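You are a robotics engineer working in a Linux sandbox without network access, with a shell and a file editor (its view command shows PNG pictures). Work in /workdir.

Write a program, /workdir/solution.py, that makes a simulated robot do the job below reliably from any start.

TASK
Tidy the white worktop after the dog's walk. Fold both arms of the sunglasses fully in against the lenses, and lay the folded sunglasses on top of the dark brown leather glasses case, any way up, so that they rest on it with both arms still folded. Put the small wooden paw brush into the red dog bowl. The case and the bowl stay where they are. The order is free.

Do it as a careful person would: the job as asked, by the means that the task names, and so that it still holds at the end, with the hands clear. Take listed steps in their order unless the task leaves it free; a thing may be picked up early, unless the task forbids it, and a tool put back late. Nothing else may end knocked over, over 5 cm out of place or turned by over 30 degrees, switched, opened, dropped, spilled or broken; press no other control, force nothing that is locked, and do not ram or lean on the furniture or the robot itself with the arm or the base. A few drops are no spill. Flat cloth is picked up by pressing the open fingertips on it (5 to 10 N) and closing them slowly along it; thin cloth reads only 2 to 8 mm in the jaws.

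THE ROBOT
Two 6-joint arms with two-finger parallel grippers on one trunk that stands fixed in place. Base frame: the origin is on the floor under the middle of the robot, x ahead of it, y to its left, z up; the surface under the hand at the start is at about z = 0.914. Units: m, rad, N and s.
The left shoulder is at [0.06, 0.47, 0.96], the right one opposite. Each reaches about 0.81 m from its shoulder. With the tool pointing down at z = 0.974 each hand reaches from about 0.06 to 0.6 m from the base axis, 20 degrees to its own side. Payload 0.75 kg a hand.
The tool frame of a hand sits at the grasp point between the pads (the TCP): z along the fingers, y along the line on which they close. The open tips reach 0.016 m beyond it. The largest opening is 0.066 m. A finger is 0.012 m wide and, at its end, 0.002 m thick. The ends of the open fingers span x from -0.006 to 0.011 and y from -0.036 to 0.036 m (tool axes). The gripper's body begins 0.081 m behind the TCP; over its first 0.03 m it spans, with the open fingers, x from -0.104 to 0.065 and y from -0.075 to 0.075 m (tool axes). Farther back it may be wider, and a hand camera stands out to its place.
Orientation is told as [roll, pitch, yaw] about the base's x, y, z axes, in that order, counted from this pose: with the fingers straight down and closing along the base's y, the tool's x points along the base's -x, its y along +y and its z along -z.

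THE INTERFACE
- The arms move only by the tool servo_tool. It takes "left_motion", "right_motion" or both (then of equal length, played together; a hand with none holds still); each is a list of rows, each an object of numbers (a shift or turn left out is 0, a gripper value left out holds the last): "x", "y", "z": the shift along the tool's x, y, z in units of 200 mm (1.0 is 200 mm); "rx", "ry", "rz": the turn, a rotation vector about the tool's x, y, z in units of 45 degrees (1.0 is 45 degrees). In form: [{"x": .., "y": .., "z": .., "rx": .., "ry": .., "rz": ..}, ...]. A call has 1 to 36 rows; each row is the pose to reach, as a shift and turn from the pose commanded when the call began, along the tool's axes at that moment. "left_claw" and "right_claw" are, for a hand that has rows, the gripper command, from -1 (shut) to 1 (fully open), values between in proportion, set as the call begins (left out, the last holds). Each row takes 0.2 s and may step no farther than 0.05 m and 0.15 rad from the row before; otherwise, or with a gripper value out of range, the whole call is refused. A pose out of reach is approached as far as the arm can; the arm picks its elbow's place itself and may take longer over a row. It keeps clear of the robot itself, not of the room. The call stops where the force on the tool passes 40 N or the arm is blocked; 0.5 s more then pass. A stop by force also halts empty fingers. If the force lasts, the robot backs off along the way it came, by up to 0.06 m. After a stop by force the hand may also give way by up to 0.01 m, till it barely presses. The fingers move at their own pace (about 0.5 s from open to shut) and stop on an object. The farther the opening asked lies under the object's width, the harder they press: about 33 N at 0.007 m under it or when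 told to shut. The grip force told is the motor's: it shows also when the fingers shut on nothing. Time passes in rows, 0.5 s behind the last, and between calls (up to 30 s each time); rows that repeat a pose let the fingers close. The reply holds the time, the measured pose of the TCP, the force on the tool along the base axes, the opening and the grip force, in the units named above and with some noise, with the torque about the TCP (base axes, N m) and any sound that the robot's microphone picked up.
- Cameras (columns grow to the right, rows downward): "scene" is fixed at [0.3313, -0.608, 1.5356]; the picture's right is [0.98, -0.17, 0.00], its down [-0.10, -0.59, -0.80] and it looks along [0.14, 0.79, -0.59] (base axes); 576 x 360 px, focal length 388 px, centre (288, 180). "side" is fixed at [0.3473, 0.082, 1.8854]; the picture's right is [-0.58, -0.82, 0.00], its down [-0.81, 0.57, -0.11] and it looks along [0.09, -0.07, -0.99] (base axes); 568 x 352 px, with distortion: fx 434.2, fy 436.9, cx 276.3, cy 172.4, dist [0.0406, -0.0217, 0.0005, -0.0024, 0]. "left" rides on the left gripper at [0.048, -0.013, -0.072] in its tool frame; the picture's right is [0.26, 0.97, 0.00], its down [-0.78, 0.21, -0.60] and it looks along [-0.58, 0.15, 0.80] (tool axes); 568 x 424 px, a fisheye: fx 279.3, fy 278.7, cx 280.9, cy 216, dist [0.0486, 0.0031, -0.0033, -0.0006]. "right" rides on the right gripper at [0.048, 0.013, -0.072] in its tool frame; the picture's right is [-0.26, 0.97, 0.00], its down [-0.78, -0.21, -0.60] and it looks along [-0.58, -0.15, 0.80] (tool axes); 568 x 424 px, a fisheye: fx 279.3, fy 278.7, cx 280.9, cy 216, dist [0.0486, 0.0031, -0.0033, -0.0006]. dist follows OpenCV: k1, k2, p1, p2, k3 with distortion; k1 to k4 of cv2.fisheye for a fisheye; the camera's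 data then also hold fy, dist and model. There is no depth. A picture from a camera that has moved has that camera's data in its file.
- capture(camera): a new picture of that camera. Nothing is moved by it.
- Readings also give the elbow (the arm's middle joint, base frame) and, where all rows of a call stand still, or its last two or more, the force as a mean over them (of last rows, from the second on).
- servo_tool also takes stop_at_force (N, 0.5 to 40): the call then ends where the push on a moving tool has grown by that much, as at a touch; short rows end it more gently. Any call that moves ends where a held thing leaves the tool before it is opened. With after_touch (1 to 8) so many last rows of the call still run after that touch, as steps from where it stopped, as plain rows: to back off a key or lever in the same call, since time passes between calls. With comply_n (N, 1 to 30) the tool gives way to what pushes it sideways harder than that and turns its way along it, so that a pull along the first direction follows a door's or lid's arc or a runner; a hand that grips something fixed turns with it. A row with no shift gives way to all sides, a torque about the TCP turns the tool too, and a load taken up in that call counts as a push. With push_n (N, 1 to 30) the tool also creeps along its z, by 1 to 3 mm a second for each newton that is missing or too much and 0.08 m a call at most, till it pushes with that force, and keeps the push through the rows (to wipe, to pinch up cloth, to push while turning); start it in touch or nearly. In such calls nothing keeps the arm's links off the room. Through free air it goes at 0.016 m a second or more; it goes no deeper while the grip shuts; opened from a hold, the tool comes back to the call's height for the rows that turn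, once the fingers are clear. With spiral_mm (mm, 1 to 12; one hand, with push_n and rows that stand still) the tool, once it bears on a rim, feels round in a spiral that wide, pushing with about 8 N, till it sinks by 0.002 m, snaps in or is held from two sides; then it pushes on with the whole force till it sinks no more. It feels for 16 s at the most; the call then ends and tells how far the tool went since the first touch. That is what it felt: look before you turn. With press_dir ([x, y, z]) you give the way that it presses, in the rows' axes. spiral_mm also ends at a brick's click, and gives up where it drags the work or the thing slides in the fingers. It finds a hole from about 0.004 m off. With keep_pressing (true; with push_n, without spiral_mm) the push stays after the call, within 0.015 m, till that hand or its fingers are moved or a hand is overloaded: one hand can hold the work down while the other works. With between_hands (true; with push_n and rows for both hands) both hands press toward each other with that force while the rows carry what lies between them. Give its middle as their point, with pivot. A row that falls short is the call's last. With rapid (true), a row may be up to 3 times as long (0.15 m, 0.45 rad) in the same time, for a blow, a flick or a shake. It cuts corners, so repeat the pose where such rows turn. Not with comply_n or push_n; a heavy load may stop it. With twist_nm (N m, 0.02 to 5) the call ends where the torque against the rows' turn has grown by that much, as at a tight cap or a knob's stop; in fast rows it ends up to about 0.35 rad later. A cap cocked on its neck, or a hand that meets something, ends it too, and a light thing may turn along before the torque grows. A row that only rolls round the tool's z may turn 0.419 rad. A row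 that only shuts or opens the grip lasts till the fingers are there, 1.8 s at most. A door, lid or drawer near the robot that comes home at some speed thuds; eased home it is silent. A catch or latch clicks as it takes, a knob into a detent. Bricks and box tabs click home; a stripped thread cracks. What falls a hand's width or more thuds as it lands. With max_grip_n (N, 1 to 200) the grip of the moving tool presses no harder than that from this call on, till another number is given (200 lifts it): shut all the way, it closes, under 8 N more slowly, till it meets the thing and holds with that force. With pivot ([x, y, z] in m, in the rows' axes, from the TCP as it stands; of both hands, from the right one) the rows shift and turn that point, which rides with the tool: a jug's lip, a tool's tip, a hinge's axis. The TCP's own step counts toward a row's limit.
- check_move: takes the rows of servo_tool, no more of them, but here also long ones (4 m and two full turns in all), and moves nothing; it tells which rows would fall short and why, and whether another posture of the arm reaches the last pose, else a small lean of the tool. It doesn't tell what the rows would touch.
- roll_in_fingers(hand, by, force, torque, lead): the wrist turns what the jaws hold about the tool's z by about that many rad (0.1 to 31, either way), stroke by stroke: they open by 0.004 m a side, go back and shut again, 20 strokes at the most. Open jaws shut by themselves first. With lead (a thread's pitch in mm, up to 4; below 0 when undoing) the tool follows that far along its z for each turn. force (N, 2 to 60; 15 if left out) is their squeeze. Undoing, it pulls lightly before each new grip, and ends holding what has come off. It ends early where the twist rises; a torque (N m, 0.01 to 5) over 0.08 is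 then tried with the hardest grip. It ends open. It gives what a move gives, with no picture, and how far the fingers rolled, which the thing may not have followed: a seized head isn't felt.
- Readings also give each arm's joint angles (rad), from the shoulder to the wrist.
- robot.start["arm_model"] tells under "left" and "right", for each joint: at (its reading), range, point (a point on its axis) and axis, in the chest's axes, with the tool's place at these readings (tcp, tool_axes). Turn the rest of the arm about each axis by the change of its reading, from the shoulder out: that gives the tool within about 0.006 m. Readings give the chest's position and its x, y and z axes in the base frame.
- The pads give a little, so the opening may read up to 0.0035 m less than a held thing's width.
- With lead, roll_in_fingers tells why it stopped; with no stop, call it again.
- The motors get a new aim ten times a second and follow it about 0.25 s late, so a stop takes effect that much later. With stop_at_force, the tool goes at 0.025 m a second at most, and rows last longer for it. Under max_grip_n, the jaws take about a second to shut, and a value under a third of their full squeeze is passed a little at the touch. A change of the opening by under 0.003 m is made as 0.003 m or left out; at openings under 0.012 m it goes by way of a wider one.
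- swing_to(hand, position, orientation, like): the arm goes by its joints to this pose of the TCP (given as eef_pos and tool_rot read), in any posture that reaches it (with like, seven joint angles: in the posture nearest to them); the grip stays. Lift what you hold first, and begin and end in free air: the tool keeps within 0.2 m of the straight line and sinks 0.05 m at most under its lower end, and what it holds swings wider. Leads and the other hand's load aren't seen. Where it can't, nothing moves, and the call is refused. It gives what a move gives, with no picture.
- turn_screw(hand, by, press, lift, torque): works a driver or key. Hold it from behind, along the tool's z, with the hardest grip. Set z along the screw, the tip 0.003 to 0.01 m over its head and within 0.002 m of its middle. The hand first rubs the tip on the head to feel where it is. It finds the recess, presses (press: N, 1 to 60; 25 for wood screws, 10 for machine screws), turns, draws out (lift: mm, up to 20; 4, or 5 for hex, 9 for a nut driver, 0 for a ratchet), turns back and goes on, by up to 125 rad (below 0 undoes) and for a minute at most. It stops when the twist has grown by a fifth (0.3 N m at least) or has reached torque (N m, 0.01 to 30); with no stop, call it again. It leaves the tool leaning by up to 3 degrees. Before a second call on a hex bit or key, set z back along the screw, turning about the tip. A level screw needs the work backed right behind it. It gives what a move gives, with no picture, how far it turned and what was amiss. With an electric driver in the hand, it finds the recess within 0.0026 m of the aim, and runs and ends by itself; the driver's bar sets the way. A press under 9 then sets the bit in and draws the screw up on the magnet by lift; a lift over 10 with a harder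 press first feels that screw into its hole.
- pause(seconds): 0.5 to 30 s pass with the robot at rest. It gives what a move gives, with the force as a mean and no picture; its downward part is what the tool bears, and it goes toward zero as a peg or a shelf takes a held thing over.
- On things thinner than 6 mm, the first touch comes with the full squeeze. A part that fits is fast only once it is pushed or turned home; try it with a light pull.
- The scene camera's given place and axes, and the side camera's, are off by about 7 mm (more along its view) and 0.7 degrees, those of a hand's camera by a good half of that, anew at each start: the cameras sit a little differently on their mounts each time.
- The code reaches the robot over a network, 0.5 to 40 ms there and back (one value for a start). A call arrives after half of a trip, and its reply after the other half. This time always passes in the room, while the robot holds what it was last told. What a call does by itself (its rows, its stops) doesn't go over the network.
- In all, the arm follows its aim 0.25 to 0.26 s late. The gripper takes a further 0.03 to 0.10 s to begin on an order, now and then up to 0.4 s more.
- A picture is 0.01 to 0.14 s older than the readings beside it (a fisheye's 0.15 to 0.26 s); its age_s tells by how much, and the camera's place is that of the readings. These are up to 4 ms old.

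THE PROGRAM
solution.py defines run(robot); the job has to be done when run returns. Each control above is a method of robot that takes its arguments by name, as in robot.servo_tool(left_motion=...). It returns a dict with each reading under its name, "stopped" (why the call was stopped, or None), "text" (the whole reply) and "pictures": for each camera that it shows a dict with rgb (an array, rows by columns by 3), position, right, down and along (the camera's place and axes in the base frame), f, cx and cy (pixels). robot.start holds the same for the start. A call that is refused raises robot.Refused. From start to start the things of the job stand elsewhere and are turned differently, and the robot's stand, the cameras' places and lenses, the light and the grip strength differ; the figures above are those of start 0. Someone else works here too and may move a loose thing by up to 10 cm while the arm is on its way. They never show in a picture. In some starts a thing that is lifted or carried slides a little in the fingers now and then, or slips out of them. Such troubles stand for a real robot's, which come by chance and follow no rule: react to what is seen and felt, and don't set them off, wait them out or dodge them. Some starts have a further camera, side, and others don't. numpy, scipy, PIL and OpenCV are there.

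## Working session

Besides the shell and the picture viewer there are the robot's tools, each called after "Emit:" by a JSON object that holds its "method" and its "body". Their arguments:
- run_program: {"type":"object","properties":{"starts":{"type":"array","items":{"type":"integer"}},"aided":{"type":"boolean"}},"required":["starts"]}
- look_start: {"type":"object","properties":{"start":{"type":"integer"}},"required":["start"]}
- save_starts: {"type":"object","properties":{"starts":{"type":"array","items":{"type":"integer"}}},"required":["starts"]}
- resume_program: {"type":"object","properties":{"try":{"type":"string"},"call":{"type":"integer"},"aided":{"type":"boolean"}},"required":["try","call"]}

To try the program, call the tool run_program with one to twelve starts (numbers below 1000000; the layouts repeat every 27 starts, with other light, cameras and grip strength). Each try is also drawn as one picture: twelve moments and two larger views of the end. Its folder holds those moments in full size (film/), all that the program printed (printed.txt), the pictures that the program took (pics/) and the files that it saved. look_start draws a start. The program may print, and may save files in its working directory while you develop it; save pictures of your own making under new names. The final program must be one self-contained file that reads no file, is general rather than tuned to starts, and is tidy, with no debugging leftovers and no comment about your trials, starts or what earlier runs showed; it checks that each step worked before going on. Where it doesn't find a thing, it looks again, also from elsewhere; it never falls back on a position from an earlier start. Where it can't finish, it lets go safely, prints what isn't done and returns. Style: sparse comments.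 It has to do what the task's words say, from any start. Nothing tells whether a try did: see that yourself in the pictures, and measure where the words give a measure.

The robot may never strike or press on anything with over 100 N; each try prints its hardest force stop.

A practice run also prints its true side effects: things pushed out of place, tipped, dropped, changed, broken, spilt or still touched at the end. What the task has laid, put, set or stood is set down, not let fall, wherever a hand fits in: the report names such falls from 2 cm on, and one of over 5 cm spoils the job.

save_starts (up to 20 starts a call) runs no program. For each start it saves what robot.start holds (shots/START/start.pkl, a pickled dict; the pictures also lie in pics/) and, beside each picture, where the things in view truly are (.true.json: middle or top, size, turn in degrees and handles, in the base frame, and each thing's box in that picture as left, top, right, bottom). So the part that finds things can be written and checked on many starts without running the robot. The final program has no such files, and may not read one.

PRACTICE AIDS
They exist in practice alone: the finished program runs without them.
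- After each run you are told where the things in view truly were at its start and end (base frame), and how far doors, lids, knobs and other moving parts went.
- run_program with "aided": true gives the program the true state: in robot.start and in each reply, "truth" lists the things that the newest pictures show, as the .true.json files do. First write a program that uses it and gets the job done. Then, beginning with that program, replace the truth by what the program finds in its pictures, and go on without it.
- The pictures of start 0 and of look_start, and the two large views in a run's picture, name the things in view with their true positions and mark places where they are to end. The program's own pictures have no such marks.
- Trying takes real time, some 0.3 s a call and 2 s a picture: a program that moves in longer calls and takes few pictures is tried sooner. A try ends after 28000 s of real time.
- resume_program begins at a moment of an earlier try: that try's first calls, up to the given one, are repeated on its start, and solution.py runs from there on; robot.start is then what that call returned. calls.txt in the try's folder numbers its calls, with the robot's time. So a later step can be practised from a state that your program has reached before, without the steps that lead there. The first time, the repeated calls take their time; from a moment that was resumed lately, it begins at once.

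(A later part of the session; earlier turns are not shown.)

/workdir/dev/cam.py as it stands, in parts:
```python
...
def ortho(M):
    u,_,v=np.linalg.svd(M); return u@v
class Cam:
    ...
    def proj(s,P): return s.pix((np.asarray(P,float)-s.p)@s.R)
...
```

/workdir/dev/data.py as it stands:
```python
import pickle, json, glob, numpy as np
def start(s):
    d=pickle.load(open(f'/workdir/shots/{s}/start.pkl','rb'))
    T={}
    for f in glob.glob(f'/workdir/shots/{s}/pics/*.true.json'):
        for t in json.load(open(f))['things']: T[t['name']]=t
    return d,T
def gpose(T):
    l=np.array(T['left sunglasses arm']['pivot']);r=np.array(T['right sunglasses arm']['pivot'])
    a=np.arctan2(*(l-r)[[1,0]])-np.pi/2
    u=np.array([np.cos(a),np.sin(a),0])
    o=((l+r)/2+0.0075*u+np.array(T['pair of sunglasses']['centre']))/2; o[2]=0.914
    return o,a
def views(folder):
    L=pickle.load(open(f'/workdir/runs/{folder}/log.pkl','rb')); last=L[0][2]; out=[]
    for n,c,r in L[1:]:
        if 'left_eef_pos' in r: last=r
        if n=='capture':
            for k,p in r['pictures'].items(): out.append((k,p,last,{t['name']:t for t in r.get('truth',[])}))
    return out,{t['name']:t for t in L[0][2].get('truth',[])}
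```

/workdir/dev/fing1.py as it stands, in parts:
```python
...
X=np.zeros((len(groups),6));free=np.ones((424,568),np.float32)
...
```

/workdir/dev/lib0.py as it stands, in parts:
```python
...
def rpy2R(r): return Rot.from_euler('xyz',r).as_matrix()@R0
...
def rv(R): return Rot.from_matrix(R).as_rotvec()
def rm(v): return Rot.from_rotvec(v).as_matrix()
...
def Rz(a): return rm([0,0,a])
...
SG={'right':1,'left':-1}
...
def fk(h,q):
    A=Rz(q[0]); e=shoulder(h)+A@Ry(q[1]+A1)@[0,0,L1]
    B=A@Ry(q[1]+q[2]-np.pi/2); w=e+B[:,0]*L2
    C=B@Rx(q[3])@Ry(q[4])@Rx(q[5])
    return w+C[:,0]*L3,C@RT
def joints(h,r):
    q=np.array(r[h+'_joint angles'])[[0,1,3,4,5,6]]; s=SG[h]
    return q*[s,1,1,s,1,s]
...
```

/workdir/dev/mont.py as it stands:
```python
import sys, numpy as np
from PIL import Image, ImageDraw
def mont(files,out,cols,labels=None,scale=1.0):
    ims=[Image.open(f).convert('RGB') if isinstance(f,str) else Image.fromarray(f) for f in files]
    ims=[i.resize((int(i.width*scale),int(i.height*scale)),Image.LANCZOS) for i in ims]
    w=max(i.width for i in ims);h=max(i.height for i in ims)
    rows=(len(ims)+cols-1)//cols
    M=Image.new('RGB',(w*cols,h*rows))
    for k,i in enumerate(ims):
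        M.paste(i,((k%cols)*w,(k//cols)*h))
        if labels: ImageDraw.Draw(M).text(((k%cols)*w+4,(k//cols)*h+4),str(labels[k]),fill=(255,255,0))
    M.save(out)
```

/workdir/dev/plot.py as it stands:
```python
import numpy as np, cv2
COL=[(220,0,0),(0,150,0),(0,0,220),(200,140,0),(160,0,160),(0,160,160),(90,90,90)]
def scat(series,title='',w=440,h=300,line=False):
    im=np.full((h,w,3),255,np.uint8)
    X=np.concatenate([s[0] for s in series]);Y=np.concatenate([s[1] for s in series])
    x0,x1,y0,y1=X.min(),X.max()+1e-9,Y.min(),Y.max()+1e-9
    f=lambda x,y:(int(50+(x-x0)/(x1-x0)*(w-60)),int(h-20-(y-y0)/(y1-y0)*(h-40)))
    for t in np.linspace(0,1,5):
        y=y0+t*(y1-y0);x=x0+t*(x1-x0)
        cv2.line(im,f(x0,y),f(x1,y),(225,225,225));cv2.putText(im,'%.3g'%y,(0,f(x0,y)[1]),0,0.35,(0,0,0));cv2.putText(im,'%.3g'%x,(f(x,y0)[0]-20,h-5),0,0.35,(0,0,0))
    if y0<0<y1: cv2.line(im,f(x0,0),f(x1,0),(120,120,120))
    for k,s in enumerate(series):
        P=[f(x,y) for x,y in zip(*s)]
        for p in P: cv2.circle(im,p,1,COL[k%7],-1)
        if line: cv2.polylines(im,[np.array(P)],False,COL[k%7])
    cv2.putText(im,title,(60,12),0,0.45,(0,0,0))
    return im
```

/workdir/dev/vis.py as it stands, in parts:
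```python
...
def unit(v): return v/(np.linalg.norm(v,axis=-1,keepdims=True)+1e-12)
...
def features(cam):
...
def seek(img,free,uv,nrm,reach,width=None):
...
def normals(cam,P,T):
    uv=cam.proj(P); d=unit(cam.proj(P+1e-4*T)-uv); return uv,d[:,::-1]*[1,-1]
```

```bash
cd /workdir
cat > dev/ba1.py <<'E'
import sys,pickle;sys.path.insert(0,'dev')
from lib0 import *
from cam import *
from data import *
from vis import *
from mont import mont
FV=np.array([[18.3,22.5,-34.4],[7.9,.4,17],[7.9,.2,16.9],[-1.9,0,16.3],[-26.6,6.7,-52.4]])*1e-3
def fpts(w):
    P=[];T=[]
    for s in(-1,1):
        W=(FV+[0,w,0])*[1,s,1]
        for a,b,t in((0,1,np.linspace(.15,.93,14)),(2,3,np.linspace(.25,.75,5)),(3,4,np.linspace(.06,.9,14))):
            if w<0.012 and a: continue
            P.append(W[a]+t[:,None]*(W[b]-W[a]));T.append(np.tile(-s*(W[b]-W[a]),(len(t),1)))
    return np.vstack(P),unit(np.vstack(T))
PARTS=[np.vstack([FV,[[.019,.0045,-.038],[-.03,.007,-.058]]]),np.array([[x,y,z] for x in(-.02,.019) for y,z in((.0045,-.036),(.027,-.037),(.032,-.046),(.029,-.057),(.026,-.075),(.004,-.075))])]
def fmask(c,w):
    m=np.ones((424,568),np.uint8)
    for s in(-1,1):
        for P in PARTS:
            W=(P+[0,w,0])*[1,s,1];X=(W-c.p)@c.R;i=cv2.convexHull((X[:,:2]/X[:,2:]).astype(np.float32),returnPoints=False)[:,0]
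            t=np.linspace(0,1,8)[:,None];L=np.vstack([W[a]*(1-t)+W[b]*t for a,b in zip(i,np.roll(i,-1))])
            cv2.fillPoly(m,[c.proj(L).round().astype(np.int32)],0)
    y,x=np.mgrid[:424,:568];m[np.hypot(x-281,y-216)>318]=0
    return cv2.erode(m,np.ones((9,9)),borderValue=0).astype(np.float32)
A=np.linspace(0,2*np.pi,24,endpoint=False)
def se(a,e): return np.sign(np.cos(a))*abs(np.cos(a))**e,np.sign(np.sin(a))*abs(np.sin(a))**e
def case(t):
    xs=[t[0],-.072,-.055,-.025,.015,.05,t[1]];P=[]
    c=np.cos(A)
    for x,w,h in zip(xs,t[2:9],t[9:16]): P.append(np.c_[x+0*A,w*c,t[16]+h*np.sign(np.sin(A))*(1-abs(c)**(t[17]*100))])
    return np.vstack(P)
def brush(t):
    a,b,z0,z1,r,c0,c1=t;P=[]
    for z,k in((z0,c0),(z0+c0*.3,c0*.3),(z0+c0,0),(z1-c1,0),(z1-c1*.3,c1*.3),(z1,c1)):
        B=A+np.pi/24;P.append(np.c_[np.sign(np.cos(B))*(a-r)+(r-k)*np.cos(B),np.sign(np.sin(B))*(b-r)+(r-k)*np.sin(B),z+0*A])
    return np.vstack(P)
def bowl(t):
    B=np.linspace(0,2*np.pi,48,endpoint=False)
    return np.vstack([np.c_[r*(1+t[4]*10)*np.cos(B),r*(1-t[4]*10)*np.sin(B),z+0*B] for r,z in(t[:2],t[2:4])])
def lens(t):
    P=[];T=[]
    for s in(-1,1):
        f=lambda A:np.c_[t[0]+t[1]*np.cos(A)+t[2]*np.sin(A)+t[8]*np.cos(2*A),s*(t[3]+t[4]*np.sin(A)+t[9]*np.cos(2*A)),t[5]+t[6]*np.cos(A)+t[7]*np.sin(A)]
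        P.append(f(A));T.append(s*(f(A+.01)-f(A-.01)))
    return np.vstack(P),unit(np.vstack(T))
def arm(t): return np.array([[t[0],t[1],.012],[t[2],t[3],.06],[t[4],t[5],.10],[t[6],t[7],.12],[t[8],t[9],.145]])
def arms(t):
    P=[];T=[];Wd=[]
    for s in(-1,1):
        W=arm(t)*[1,s,1]
        for a,n in enumerate((8,7,4,6)):
            k=(np.arange(n)+.5)/n;P.append(W[a]+k[:,None]*(W[a+1]-W[a]));T.append(np.tile(W[a+1]-W[a],(n,1)));Wd+=[.002 if a<2 else .0035]*n
    return np.vstack(P),unit(np.vstack(T)),np.array(Wd)
S={'case':[case,'leather glasses case','dark',[-.079,.079,.025,.03,.034,.037,.037,.034,.03,.008,.01,.014,.016,.016,.014,.008,.0165,.025]],
'brush':[brush,'paw brush','tan',[.0475,.017,.013,.034,.009,.002,.004]],
'bowl':[bowl,'dog food bowl','red',[.09,.007,.074,.054,0]],
'lens':[lens,None,'dark',[0,.025,0,.04,.028,.004,0,0,0,0]],
'arms':[arms,None,'wire',[-.0075,.073,-.006,.071,-.005,.069,.004,.066,.026,.06]]}
for k in S: S[k][3]=np.array(S[k][3]);S[k].append(S[k][3].copy())
def hullw(P,eye,n=48):
    d=unit(P.mean(0)-eye);a=unit(np.cross([0.3,1,0.1],d));b=np.cross(d,a);X=P-eye
    q=np.c_[X@a,X@b]/(X@d)[:,None];i=cv2.convexHull(q.astype(np.float32),returnPoints=False)[:,0];j=np.roll(i,-1)
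    L=np.linalg.norm(q[j]-q[i],axis=1);cs=np.r_[0,np.cumsum(L)];t=(np.arange(n)+.5)/n*cs[-1];k=np.searchsorted(cs,t)-1
    return i[k],j[k],((t-cs[k])/L[k])[:,None]
VW=[]
for s in(0,5,8,10,19,24):
    V,T=views(f'007_start{s}')
    for h in SG:
        G=[]
        for k,p,l,_ in V:
            if k!=h: continue
            c=Cam(p);f=features(c);c.img={k:(np.clip(f[k]+.2,0,1.25)*200).astype(np.uint8) for k in('dark','tan','red','wire')};c.tp=np.array(l[h+'_eef_pos']);c.Q=rpy2R(l[h+'_tool_rot']);c.w=l[h+'_grip_width']/2;c.s=s;c.h=h;c.q=joints(h,l);c.F=np.r_[l[h+'_contact_force'],l[h+'_torque']]
            c.rp,c.rR=c.p,c.R;c.obj={}
            for k in S:
                o,a=gpose(T) if S[k][1] is None else (np.r_[T[S[k][1]]['centre'][:2],.914],np.radians(T[S[k][1]]['yaw']))
                c.obj[k]=(o,Rz(a))
            G.append(c)
        PP=np.array([c.Q.T@(c.p-c.tp) for c in G]);p0=PP.mean(0);R0m=ortho(sum(c.Q.T@c.R for c in G));x=np.zeros(6)
        for reach in(25,20,12,8,4,3,3):
            H=np.diag(np.array([.003,.003,.005,.004,.004,.004])**-2);g=-H@x
            for c in G[:8]:
                def sp(x): c.p=p0+x[:3];c.R=rm(x[3:])@R0m
                sp(x);P,Tn=fpts(c.w);uv,nr=normals(c,P,Tn);off,st,vis=seek(c.img['dark']/np.float32(200),np.ones((424,568),np.float32),uv,nr,reach)
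                def f(d): sp(x+d);return ((c.proj(P)-uv)*nr).sum(1)
                J=np.array([f(e*1e-5)/1e-5 for e in np.eye(6)]).T;w=vis*(st>.15)/(1+(off/(reach/4))**2)*4;H=H+J.T@(J*w[:,None]);g+=J.T@(w*off)
            x+=np.linalg.solve(H,g)
        print(s,h,(x*1e3).round(1),(p0*1e3).round(1),(PP.std(0)*1e3).round(2))
        M={}
        for c in G:
            c.p=c.mp=p0+x[:3];c.R=c.mR=rm(x[3:])@R0m
            if round(c.w,3) not in M: M[round(c.w,3)]=fmask(c,c.w)
            c.free=M[round(c.w,3)];c.Q=c.rR@R0m.T;c.tp=c.rp-c.Q@p0;c.x=np.zeros(6)
        VW+=G[:1]+G[3:]
def sp(c,x): Q=rm(x[3:])@c.Q;c.p=c.tp+x[:3]+Q@c.mp;c.R=Q@c.mR
off0=np.cumsum([0]+[len(S[k][3]) for k in S]);NS=off0[-1]
PV=np.array([.01]*3+[.05]*3)**-2
for it,reach in enumerate((25,20,14,10,7,5,4,3,3,3)):
    HS=np.eye(NS)/.004**2;gS=-HS@np.concatenate([S[k][3]-S[k][4] for k in S]);E={k:[] for k in S}
    for c in VW:
        H=np.zeros((NS+6,NS+6));g=np.zeros(NS+6);c.draw=[]
        for n,k in enumerate(S):
            fn,_,feat,t,_=S[k];o,G=c.obj[k];sp(c,c.x);wd=None
            if unit(o-c.p)@c.R[:,2]<0.35: continue
            if k in('lens','arms'):
                gen=lambda t:fn(t)[0];r=fn(t);Tn=r[1]
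                if k=='arms': wd=r[2]*280/np.linalg.norm(r[0]@G.T+o-c.p,axis=1)
            else:
                P=fn(t);i,j,u=hullw(P,(c.p-o)@G);Tn=unit(P[j]-P[i])
                def gen(t): P=fn(t);return P[i]*(1-u)+P[j]*u
            P=gen(t)@G.T+o;uv,nr=normals(c,P,Tn@G.T);off,st,vis=seek(c.img[feat]/np.float32(200),c.free,uv,nr,reach,wd)
            w=vis*(st>(.05 if k=='arms' else .12))/(1+(off/(reach/3))**2)**2
            if not w.any(): continue
            J=[((c.proj(gen(t+e*1e-5)@G.T+o)-uv)*nr).sum(1)/1e-5 if it>1 else 0*w for e in np.eye(len(t))]
            for e in np.eye(6): sp(c,c.x+e*1e-5);J.append(((c.proj(P)-uv)*nr).sum(1)/1e-5)
            J=np.array(J).T;idx=np.r_[off0[n]:off0[n+1],NS:NS+6];H[np.ix_(idx,idx)]+=J.T@(J*w[:,None]);g[idx]+=J.T@(w*off);E[k]+=list(off[w>0]);c.draw.append((uv,w>0))
        c.H=H[NS:,NS:]+np.diag(PV);c.g=g[NS:]-PV*c.x;c.B=H[:NS,NS:];K=c.B@np.linalg.inv(c.H)
        HS+=H[:NS,:NS]-K@c.B.T;gS+=g[:NS]-K@c.g
    d=np.linalg.solve(HS,gS)
    for n,k in enumerate(S): S[k][3]=S[k][3]+d[off0[n]:off0[n+1]]
    for c in VW: c.x=c.x+np.linalg.solve(c.H,c.g-c.B.T@d)
    print(it,{k:(len(e),float(np.median(np.abs(e)).round(2))) for k,e in E.items()})
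for k in S: print(k,(S[k][3]*1e3).round(1))
pickle.dump([{k:getattr(c,k) for k in('s','h','q','tp','Q','x','H','F')} for c in VW],open('dev/poses.pkl','wb'))
ims=[]
for c in VW[3::47]:
    im=c.rgb.copy()
    for uv,ok in c.draw:
        for p,k in zip(uv,ok): cv2.circle(im,(int(round(p[0])),int(round(p[1]))),1,(0,255,0) if k else (0,0,255),-1)
    ims.append(im)
mont(ims,'dev/a.png',3)
E
time python3 dev/ba1.py
```

```text
0 right [ 4.2 -1.1 -2.5  1.1  2.4  3.2] [ 48.2  12.2 -71.7] [0.16 0.18 0.13]
0 left [ 0.1 -2.2 -1.5 -0.8  0.7 -6.8] [ 48.5 -12.2 -73.3] [0.18 0.11 0.14]
5 right [-5.2 -0.9  2.1 -3.6 -6.9 -1.9] [ 48.2  12.  -71.7] [0.15 0.16 0.18]
5 left [ 2.3 -0.7 -2.7 -4.4 -3.7 -8.6] [ 48.5 -12.3 -73.3] [0.16 0.14 0.16]
8 right [-1.   1.  -3.9  6.7  6.3  6.7] [ 48.2  12.1 -71.7] [0.14 0.2  0.16]
8 left [-2.4 -5.2 -1.3 -0.1 -0.  -4.2] [ 48.5 -12.3 -73.4] [0.15 0.14 0.13]
10 right [-2.6 -1.2  3.   9.4 -4.4  2.5] [ 48.2  12.2 -71.7] [0.16 0.17 0.13]
10 left [-3.4  0.7  7.9 -6.1 -1.9 -0.1] [ 48.6 -12.3 -73.3] [0.16 0.17 0.18]
19 right [-1.1  0.3  2.7  2.2 -1.4  2.5] [ 48.2  12.1 -71.6] [0.17 0.15 0.16]
19 left [-3.1 -1.8 -0.2 -3.5 -7.9  5.6] [ 48.5 -12.3 -73.3] [0.11 0.18 0.13]
24 right [ 2.4  2.9 -7.6  5.8 -1.8  1.4] [ 48.2  12.  -71.7] [0.16 0.14 0.16]
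24 left [ 1.8 -4.7 -3.6 -2.7  3.6 -8.5] [ 48.5 -12.2 -73.3] [0.16 0.15 0.16]
0 {'case': (5156, 6.56), 'brush': (8141, 5.43), 'bowl': (4900, 6.17), 'lens': (3822, 16.25), 'arms': (6495, 5.21)}
1 {'case': (5383, 2.37), 'brush': (8546, 1.24), 'bowl': (5039, 1.35), 'lens': (2904, 11.58), 'arms': (6514, 1.72)}
2 {'case': (5290, 1.62), 'brush': (8588, 0.82), 'bowl': (5053, 0.88), 'lens': (2042, 7.69), 'arms': (6403, 1.18)}
3 {'case': (5324, 0.83), 'brush': (8638, 0.46), 'bowl': (5035, 0.58), 'lens': (1588, 5.31), 'arms': (6465, 0.61)}
4 {'case': (5272, 0.53), 'brush': (8655, 0.38), 'bowl': (4998, 0.48), 'lens': (1288, 3.79), 'arms': (6497, 0.38)}
5 {'case': (5167, 0.39), 'brush': (8655, 0.32), 'bowl': (4987, 0.42), 'lens': (1197, 2.98), 'arms': (6437, 0.26)}
6 {'case': (5103, 0.34), 'brush': (8657, 0.3), 'bowl': (4956, 0.37), 'lens': (1104, 2.5), 'arms': (6393, 0.2)}
7 {'case': (5015, 0.3), 'brush': (8650, 0.28), 'bowl': (4936, 0.35), 'lens': (951, 2.04), 'arms': (6219, 0.16)}
8 {'case': (5015, 0.28), 'brush': (8656, 0.26), 'bowl': (4926, 0.32), 'lens': (1061, 2.14), 'arms': (6222, 0.15)}
9 {'case': (5014, 0.26), 'brush': (8658, 0.26), 'bowl': (4926, 0.32), 'lens': (1203, 2.17), 'arms': (6225, 0.14)}
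case [-79.   81.3  35.9  36.9  34.   38.   37.4  35.7  28.   13.4  15.6  14.
  16.3  14.7  11.3   1.   18.6  40.5]
brush [47.  17.9 15.6 35.7 12.6  4.6  3.2]
bowl [91.2  9.7 75.1 55.8 -0.1]
lens [ -1.5  20.   -1.9  38.1  27.    3.3 -10.6  -4.8   9.3   5.8]
arms [-7.4 72.9 -4.1 72.7 -1.5 72.2  9.  68.6 37.2 62.8]
real	0m29.014s
user	0m28.537s
sys	0m0.574s
```

View /workdir/dev/a.png

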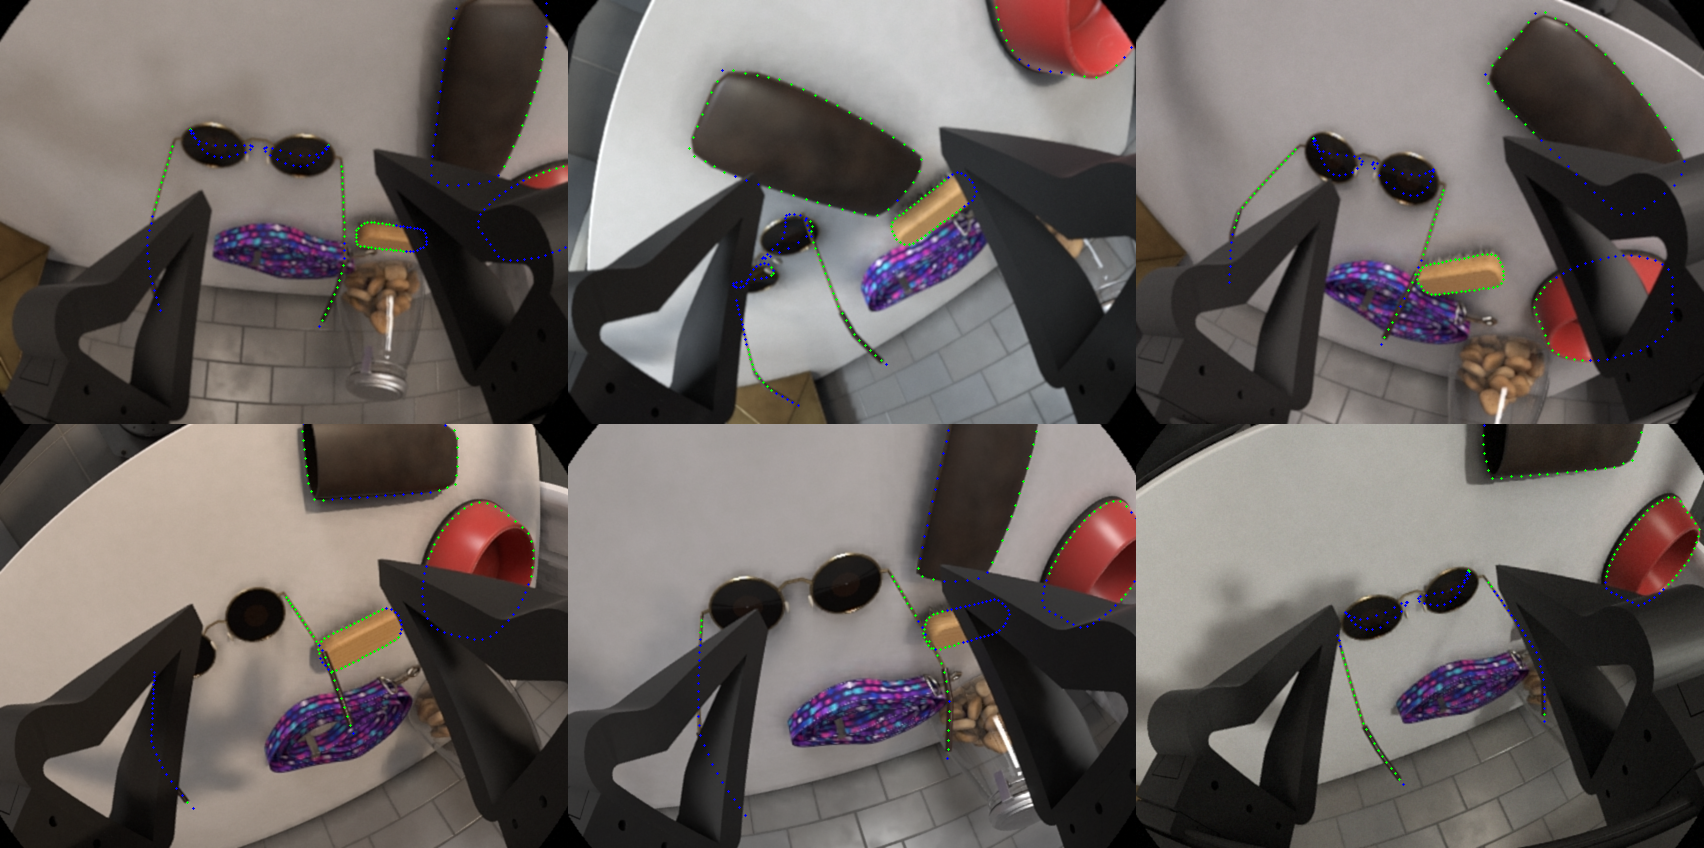

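```bash
cd /workdir; sed -i 's/T.append(s\*(f(A+.01)-f(A-.01)))/T.append(-s*(f(A+.01)-f(A-.01)))/; s/xs=\[t\[0\],-.072,-.055,-.025,.015,.05,t\[1\]\]/xs=[t[0],-.045,-.01,.025,.055,.073,t[1]]/; s/\[-.079,.079,.025,.03,.034,.037,.037,.034,.03,.008,.01,.014,.016,.016,.014,.008,.0165,.025\]/[-.079,.079,.036,.037,.037,.037,.034,.031,.022,.014,.016,.016,.015,.011,.006,.001,.0165,.03]/' dev/ba1.py; python3 dev/ba1.py | tail -6
cat > dev/err.py <<'E'
import sys,pickle;sys.path.insert(0,'dev')
from lib0 import *
from plot import *
from mont import mont
D=pickle.load(open('dev/poses.pkl','rb'))
def jac(h,q):
    p,Q=fk(h,q);J=[]
    for e in np.eye(6):
        p2,Q2=fk(h,q+e*1e-6);J.append(np.r_[p2-p,rv(Q2@Q.T)]/1e-6)
    return np.array(J).T
keys=sorted({(d['s'],d['h']) for d in D})
for d in D:
    d['J']=jac(d['h'],d['q']);Ji=np.linalg.inv(d['J']);d['dq']=Ji@d['x'];C=np.linalg.inv(d['H']);d['sd']=np.sqrt(np.diag(C));d['C']=C
D=[d for d in D if d['sd'][3:].max()<0.006]
if __name__=='__main__':
  for k in keys:
    G=[d for d in D if (d['s'],d['h'])==k];X=np.array([d['x'] for d in G])*1e3;q=np.array([d['dq'] for d in G])*1e3
    Xt=np.array([np.r_[d['x'][:3]@d['Q'],d['x'][3:]@d['Q']] for d in G])*1e3
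    mad=lambda a:(1.48*np.median(abs(a-np.median(a,0)),0)).round().astype(int)
    md=lambda a:np.median(a,0).round().astype(int)
    print(k,len(G),'x',md(X),mad(X),'tool',md(Xt),mad(Xt),'dq',md(q),mad(q))
  ims=[]
  for j in range(6):
    for kk in(keys[:6],keys[6:]):
      ser=[]
      for k in kk:
        G=[d for d in D if (d['s'],d['h'])==k];ser.append((np.array([d['q'][j] for d in G]),np.array([d['dq'][j] for d in G]).clip(-.12,.12)*1e3))
      ims.append(scat(ser,f'dq{j+1} vs q',w=400,h=280))
  mont(ims,'dev/a.png',4)
E
python3 dev/err.py
```

```text
case [-78.8  81.7  36.5  37.8  38.   37.2  35.   30.6  21.9  13.8  16.1  15.5
  13.4   9.7   5.3   0.5  18.2  42.4]
brush [47.  17.9 15.4 35.5 12.6  4.6  3. ]
bowl [91.5  9.8 75.1 55.7 -0.1]
lens [ 0.4 28.1 -0.1 39.5 28.3  6.2 -1.2  0.  -0.   0.1]
arms [-7.7 72.8 -4.2 72.6 -1.7 72.1  9.  68.5 37.4 62.8]
(0, 'left') 18 x [  1   2   0  40 -18  -8] [ 2  2  3  6 11 13] tool [  1   1   0 -29   5  22] [ 2  2  2 19 26 13] dq [-10  13 -24  42  30   0] [1 6 8 3 7 5]
(0, 'right') 20 x [ -2   1   3  19   1 -14] [0 0 1 3 5 2] tool [  0   1  -3 -11  -5  20] [1 1 1 3 6 4] dq [ 1 -9  4  9 -3 17] [2 3 6 4 4 5]
(5, 'left') 20 x [  1   6   1 -14  32   6] [ 1  1  1 10  3  3] tool [  2   4  -2  23  13 -17] [ 2  2  2  8 14  7] dq [ 20 -10   9 -41   9  16] [3 6 9 6 9 8]
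(5, 'right') 22 x [ -2   6   4   7 -43  -2] [ 1  2  1 11  9  8] tool [  0   5  -5   0 -37   3] [ 2  1  1 19  9  8] dq [ 29  -7   4 -42 -17  43] [4 5 6 4 5 9]
(8, 'left') 19 x [ 4  8  1 18 27 21] [ 1  1  1  8 11 14] tool [  3   7  -2   2  28 -26] [ 4  4  2 21  4  3] dq [ 16   4 -17 -15  42  -8] [ 3  9 14  5 15  9]
(8, 'right') 21 x [-10   6   2  55  13  -3] [ 2  1  4  5 12  6] tool [  4   8  -5 -46  -6  25] [ 4  2  2  6 20 12] dq [ 13 -24  19  33 -28  25] [9 4 6 3 9 7]
(10, 'left') 18 x [  0   4   4 -17   7 -35] [ 2  2  2 14 16 10] tool [ 1  2 -5 29 -9 27] [ 2  2  2 14 21 12] dq [ 22 -13  11 -50  -2  65] [ 5  4  9 11 12 14]
(10, 'right') 20 x [  3 -11   0 -16  50  -2] [ 1  2  2  7  6 23] tool [ 0 -9  1 -5 50 -5] [ 6  3  3 31 10 15] dq [-29   3 -17  46  42 -44] [ 5  8 12  7  9  7]
(19, 'left') 16 x [ -3  -4   2  -7 -38  15] [ 1  1  2 21 10 10] tool [ -1  -4  -1 -22 -30  -4] [ 2  3  3 16 28 12] dq [-23  -2   4  58 -14 -51] [1 2 3 6 3 4]
(19, 'right') 20 x [  2   1   1 -49 -43  35] [ 1  2  3  9 11  5] tool [ -2  -1  -1  49 -22 -50] [ 2  3  2 14 26 18] dq [ 25  10 -10 -63  15 -10] [4 6 4 6 8 9]
(24, 'left') 18 x [  2   1   1  31 -27 -13] [1 1 1 4 8 5] tool [ -1   2   0 -32   0  22] [ 2  2  1 13  9 17] dq [-15   8  -9  43  11  -8] [4 3 7 4 6 5]
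(24, 'right') 19 x [  3  -3   2 -39 -23  18] [ 1  1  2  4 13 13] tool [ -2  -4  -1  24   7 -40] [ 3  1  1  7 21  8] dq [ -1   6 -19 -18  36 -37] [ 2  6 14  7 18  7]
```

View /workdir/dev/a.png

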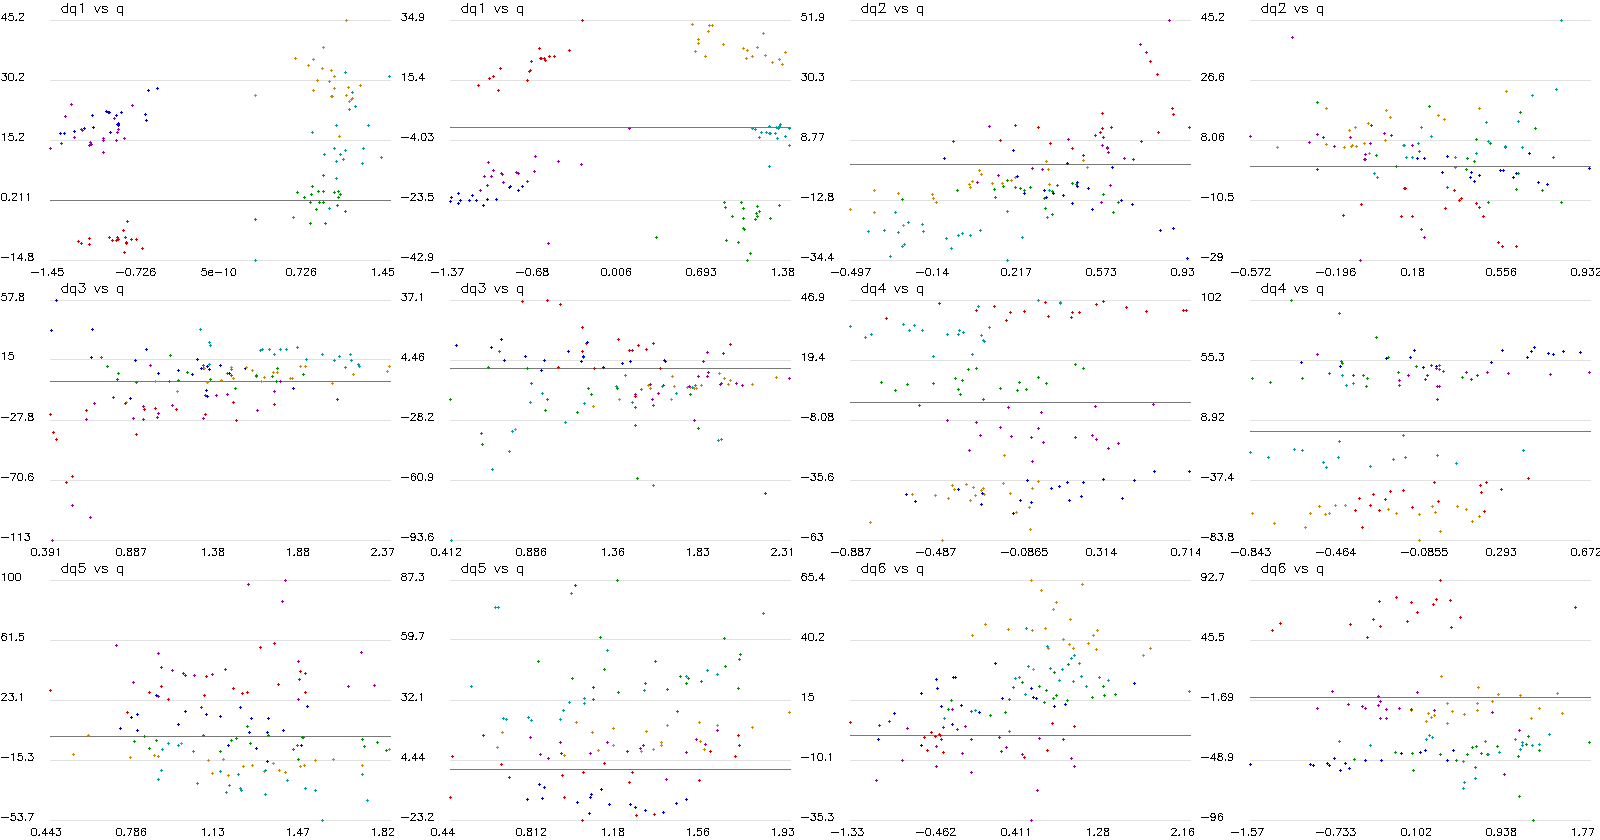

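```bash
cd /workdir
cat > dev/err2.py <<'E'
import sys;sys.path.insert(0,'dev')
from err import *
def sk(v): return np.array([[0,-v[2],v[1]],[v[2],0,-v[0]],[-v[1],v[0],0]])
Z=np.zeros((3,3));I=np.eye(3)
B={'j':lambda d:(d['J'],.04),'bt':lambda d:(np.r_[I,Z],.01),'tt':lambda d:(np.r_[d['Q'],Z],.01),'tr':lambda d:(np.r_[Z,d['Q']],.04),'br':lambda d:(np.r_[-sk(d['tp']-[.45,0,1]),I],.04),'wr':lambda d:(np.r_[Z,I],.04),'jr':lambda d:(np.r_[np.zeros((3,6)),d['J'][3:]],.04)}
for M in (['j'],['j','bt'],['j','tt'],['jr','bt'],['bt','wr','tr'],['j','bt','tt'],['j','bt','tt','tr'],['j','bt','tt','tr','br']):
    R=[];P=[];chi=[]
    for k in keys:
        G=[d for d in D if (d['s'],d['h'])==k]
        A=[np.hstack([B[m](d)[0] for m in M]) for d in G];pr=np.concatenate([np.full(B[m](G[0])[0].shape[1],B[m](G[0])[1]) for m in M])**-2
        W=[np.linalg.inv(d['C']*.5+np.diag([.0005]*3+[.002]*3)**2) for d in G];w=np.ones(len(G))
        for _ in range(5):
            x=np.linalg.solve(np.diag(pr)+sum(u*a.T@V@a for a,V,u in zip(A,W,w)),sum(u*a.T@V@d['x'] for a,V,d,u in zip(A,W,G,w)))
            r=[d['x']-a@x for a,d in zip(A,G)];c=np.array([e@V@e for e,V in zip(r,W)]);w=1/(1+c/15)
        R+=r;P.append(x);chi+=list(c)
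    print(M,(1.48*np.median(np.abs(R),0)*1e3).round(1),np.median(chi).round(1),'\n   mean',(np.mean(P,0)*1e3).round().astype(int),'sd',(np.std(P,0)*1e3).round().astype(int))
print((np.median([d['sd'] for d in D],0)*1e3).round(1))
E
python3 dev/err2.py
```

```text
['j'] [0.9 0.8 1.  3.1 5.  3.5] 9.4 
   mean [ 3 -3 -2  2  8 -1] sd [17 10 11 39 22 29]
['j', 'bt'] [0.5 0.5 0.7 1.8 3.3 2. ] 4.1 
   mean [-2  0 -2  2  5 -5  0  1  1] sd [11  5  5 39 25 25  6  3  1]
['j', 'tt'] [0.8 0.7 0.7 2.3 4.8 3. ] 7.8 
   mean [ 0  0 -3  2  7 -3  1  1 -1] sd [15  8  9 39 24 28  1  1  1]
['jr', 'bt'] [1.3 1.2 1.7 2.3 3.5 2.2] 15.1 
   mean [-5 -1 -1  3  5 -7  0  1  2] sd [16  4  4 42 28 29  4  5  1]
['bt', 'wr', 'tr'] [1.3 1.2 1.6 3.9 6.1 6.7] 34.3 
   mean [ 0  1  2  5 -6 -1  1 -2 -4] sd [ 4  5  1 36 35 29  4  3 38]
['j', 'bt', 'tt'] [0.5 0.5 0.6 1.7 3.2 2. ] 3.3 
   mean [-2  0 -3  3  7 -5  1  0  0  1  0 -1] sd [10  5  5 39 24 25  6  3  1  0  1  1]
['j', 'bt', 'tt', 'tr'] [0.4 0.4 0.6 1.6 2.7 1.8] 2.6 
   mean [-2  1 -2  3  7 -2  1  0  1  1  0 -1  1 -3 -3] sd [11  5  4 38 24 12  5  2  1  0  0  1  2  2 13]
['j', 'bt', 'tt', 'tr', 'br'] [0.3 0.4 0.5 1.2 2.2 1.7] 1.8 
   mean [ 0  4 -2  3  7 -2  0  0  3  1  0 -1  1 -2 -2 -2 -4 -1] sd [12  6  4 37 25 13  3  3  3  0  0  1  2  1 13  4  5  6]
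[0.4 0.4 0.6 1.8 3.  2. ]
```

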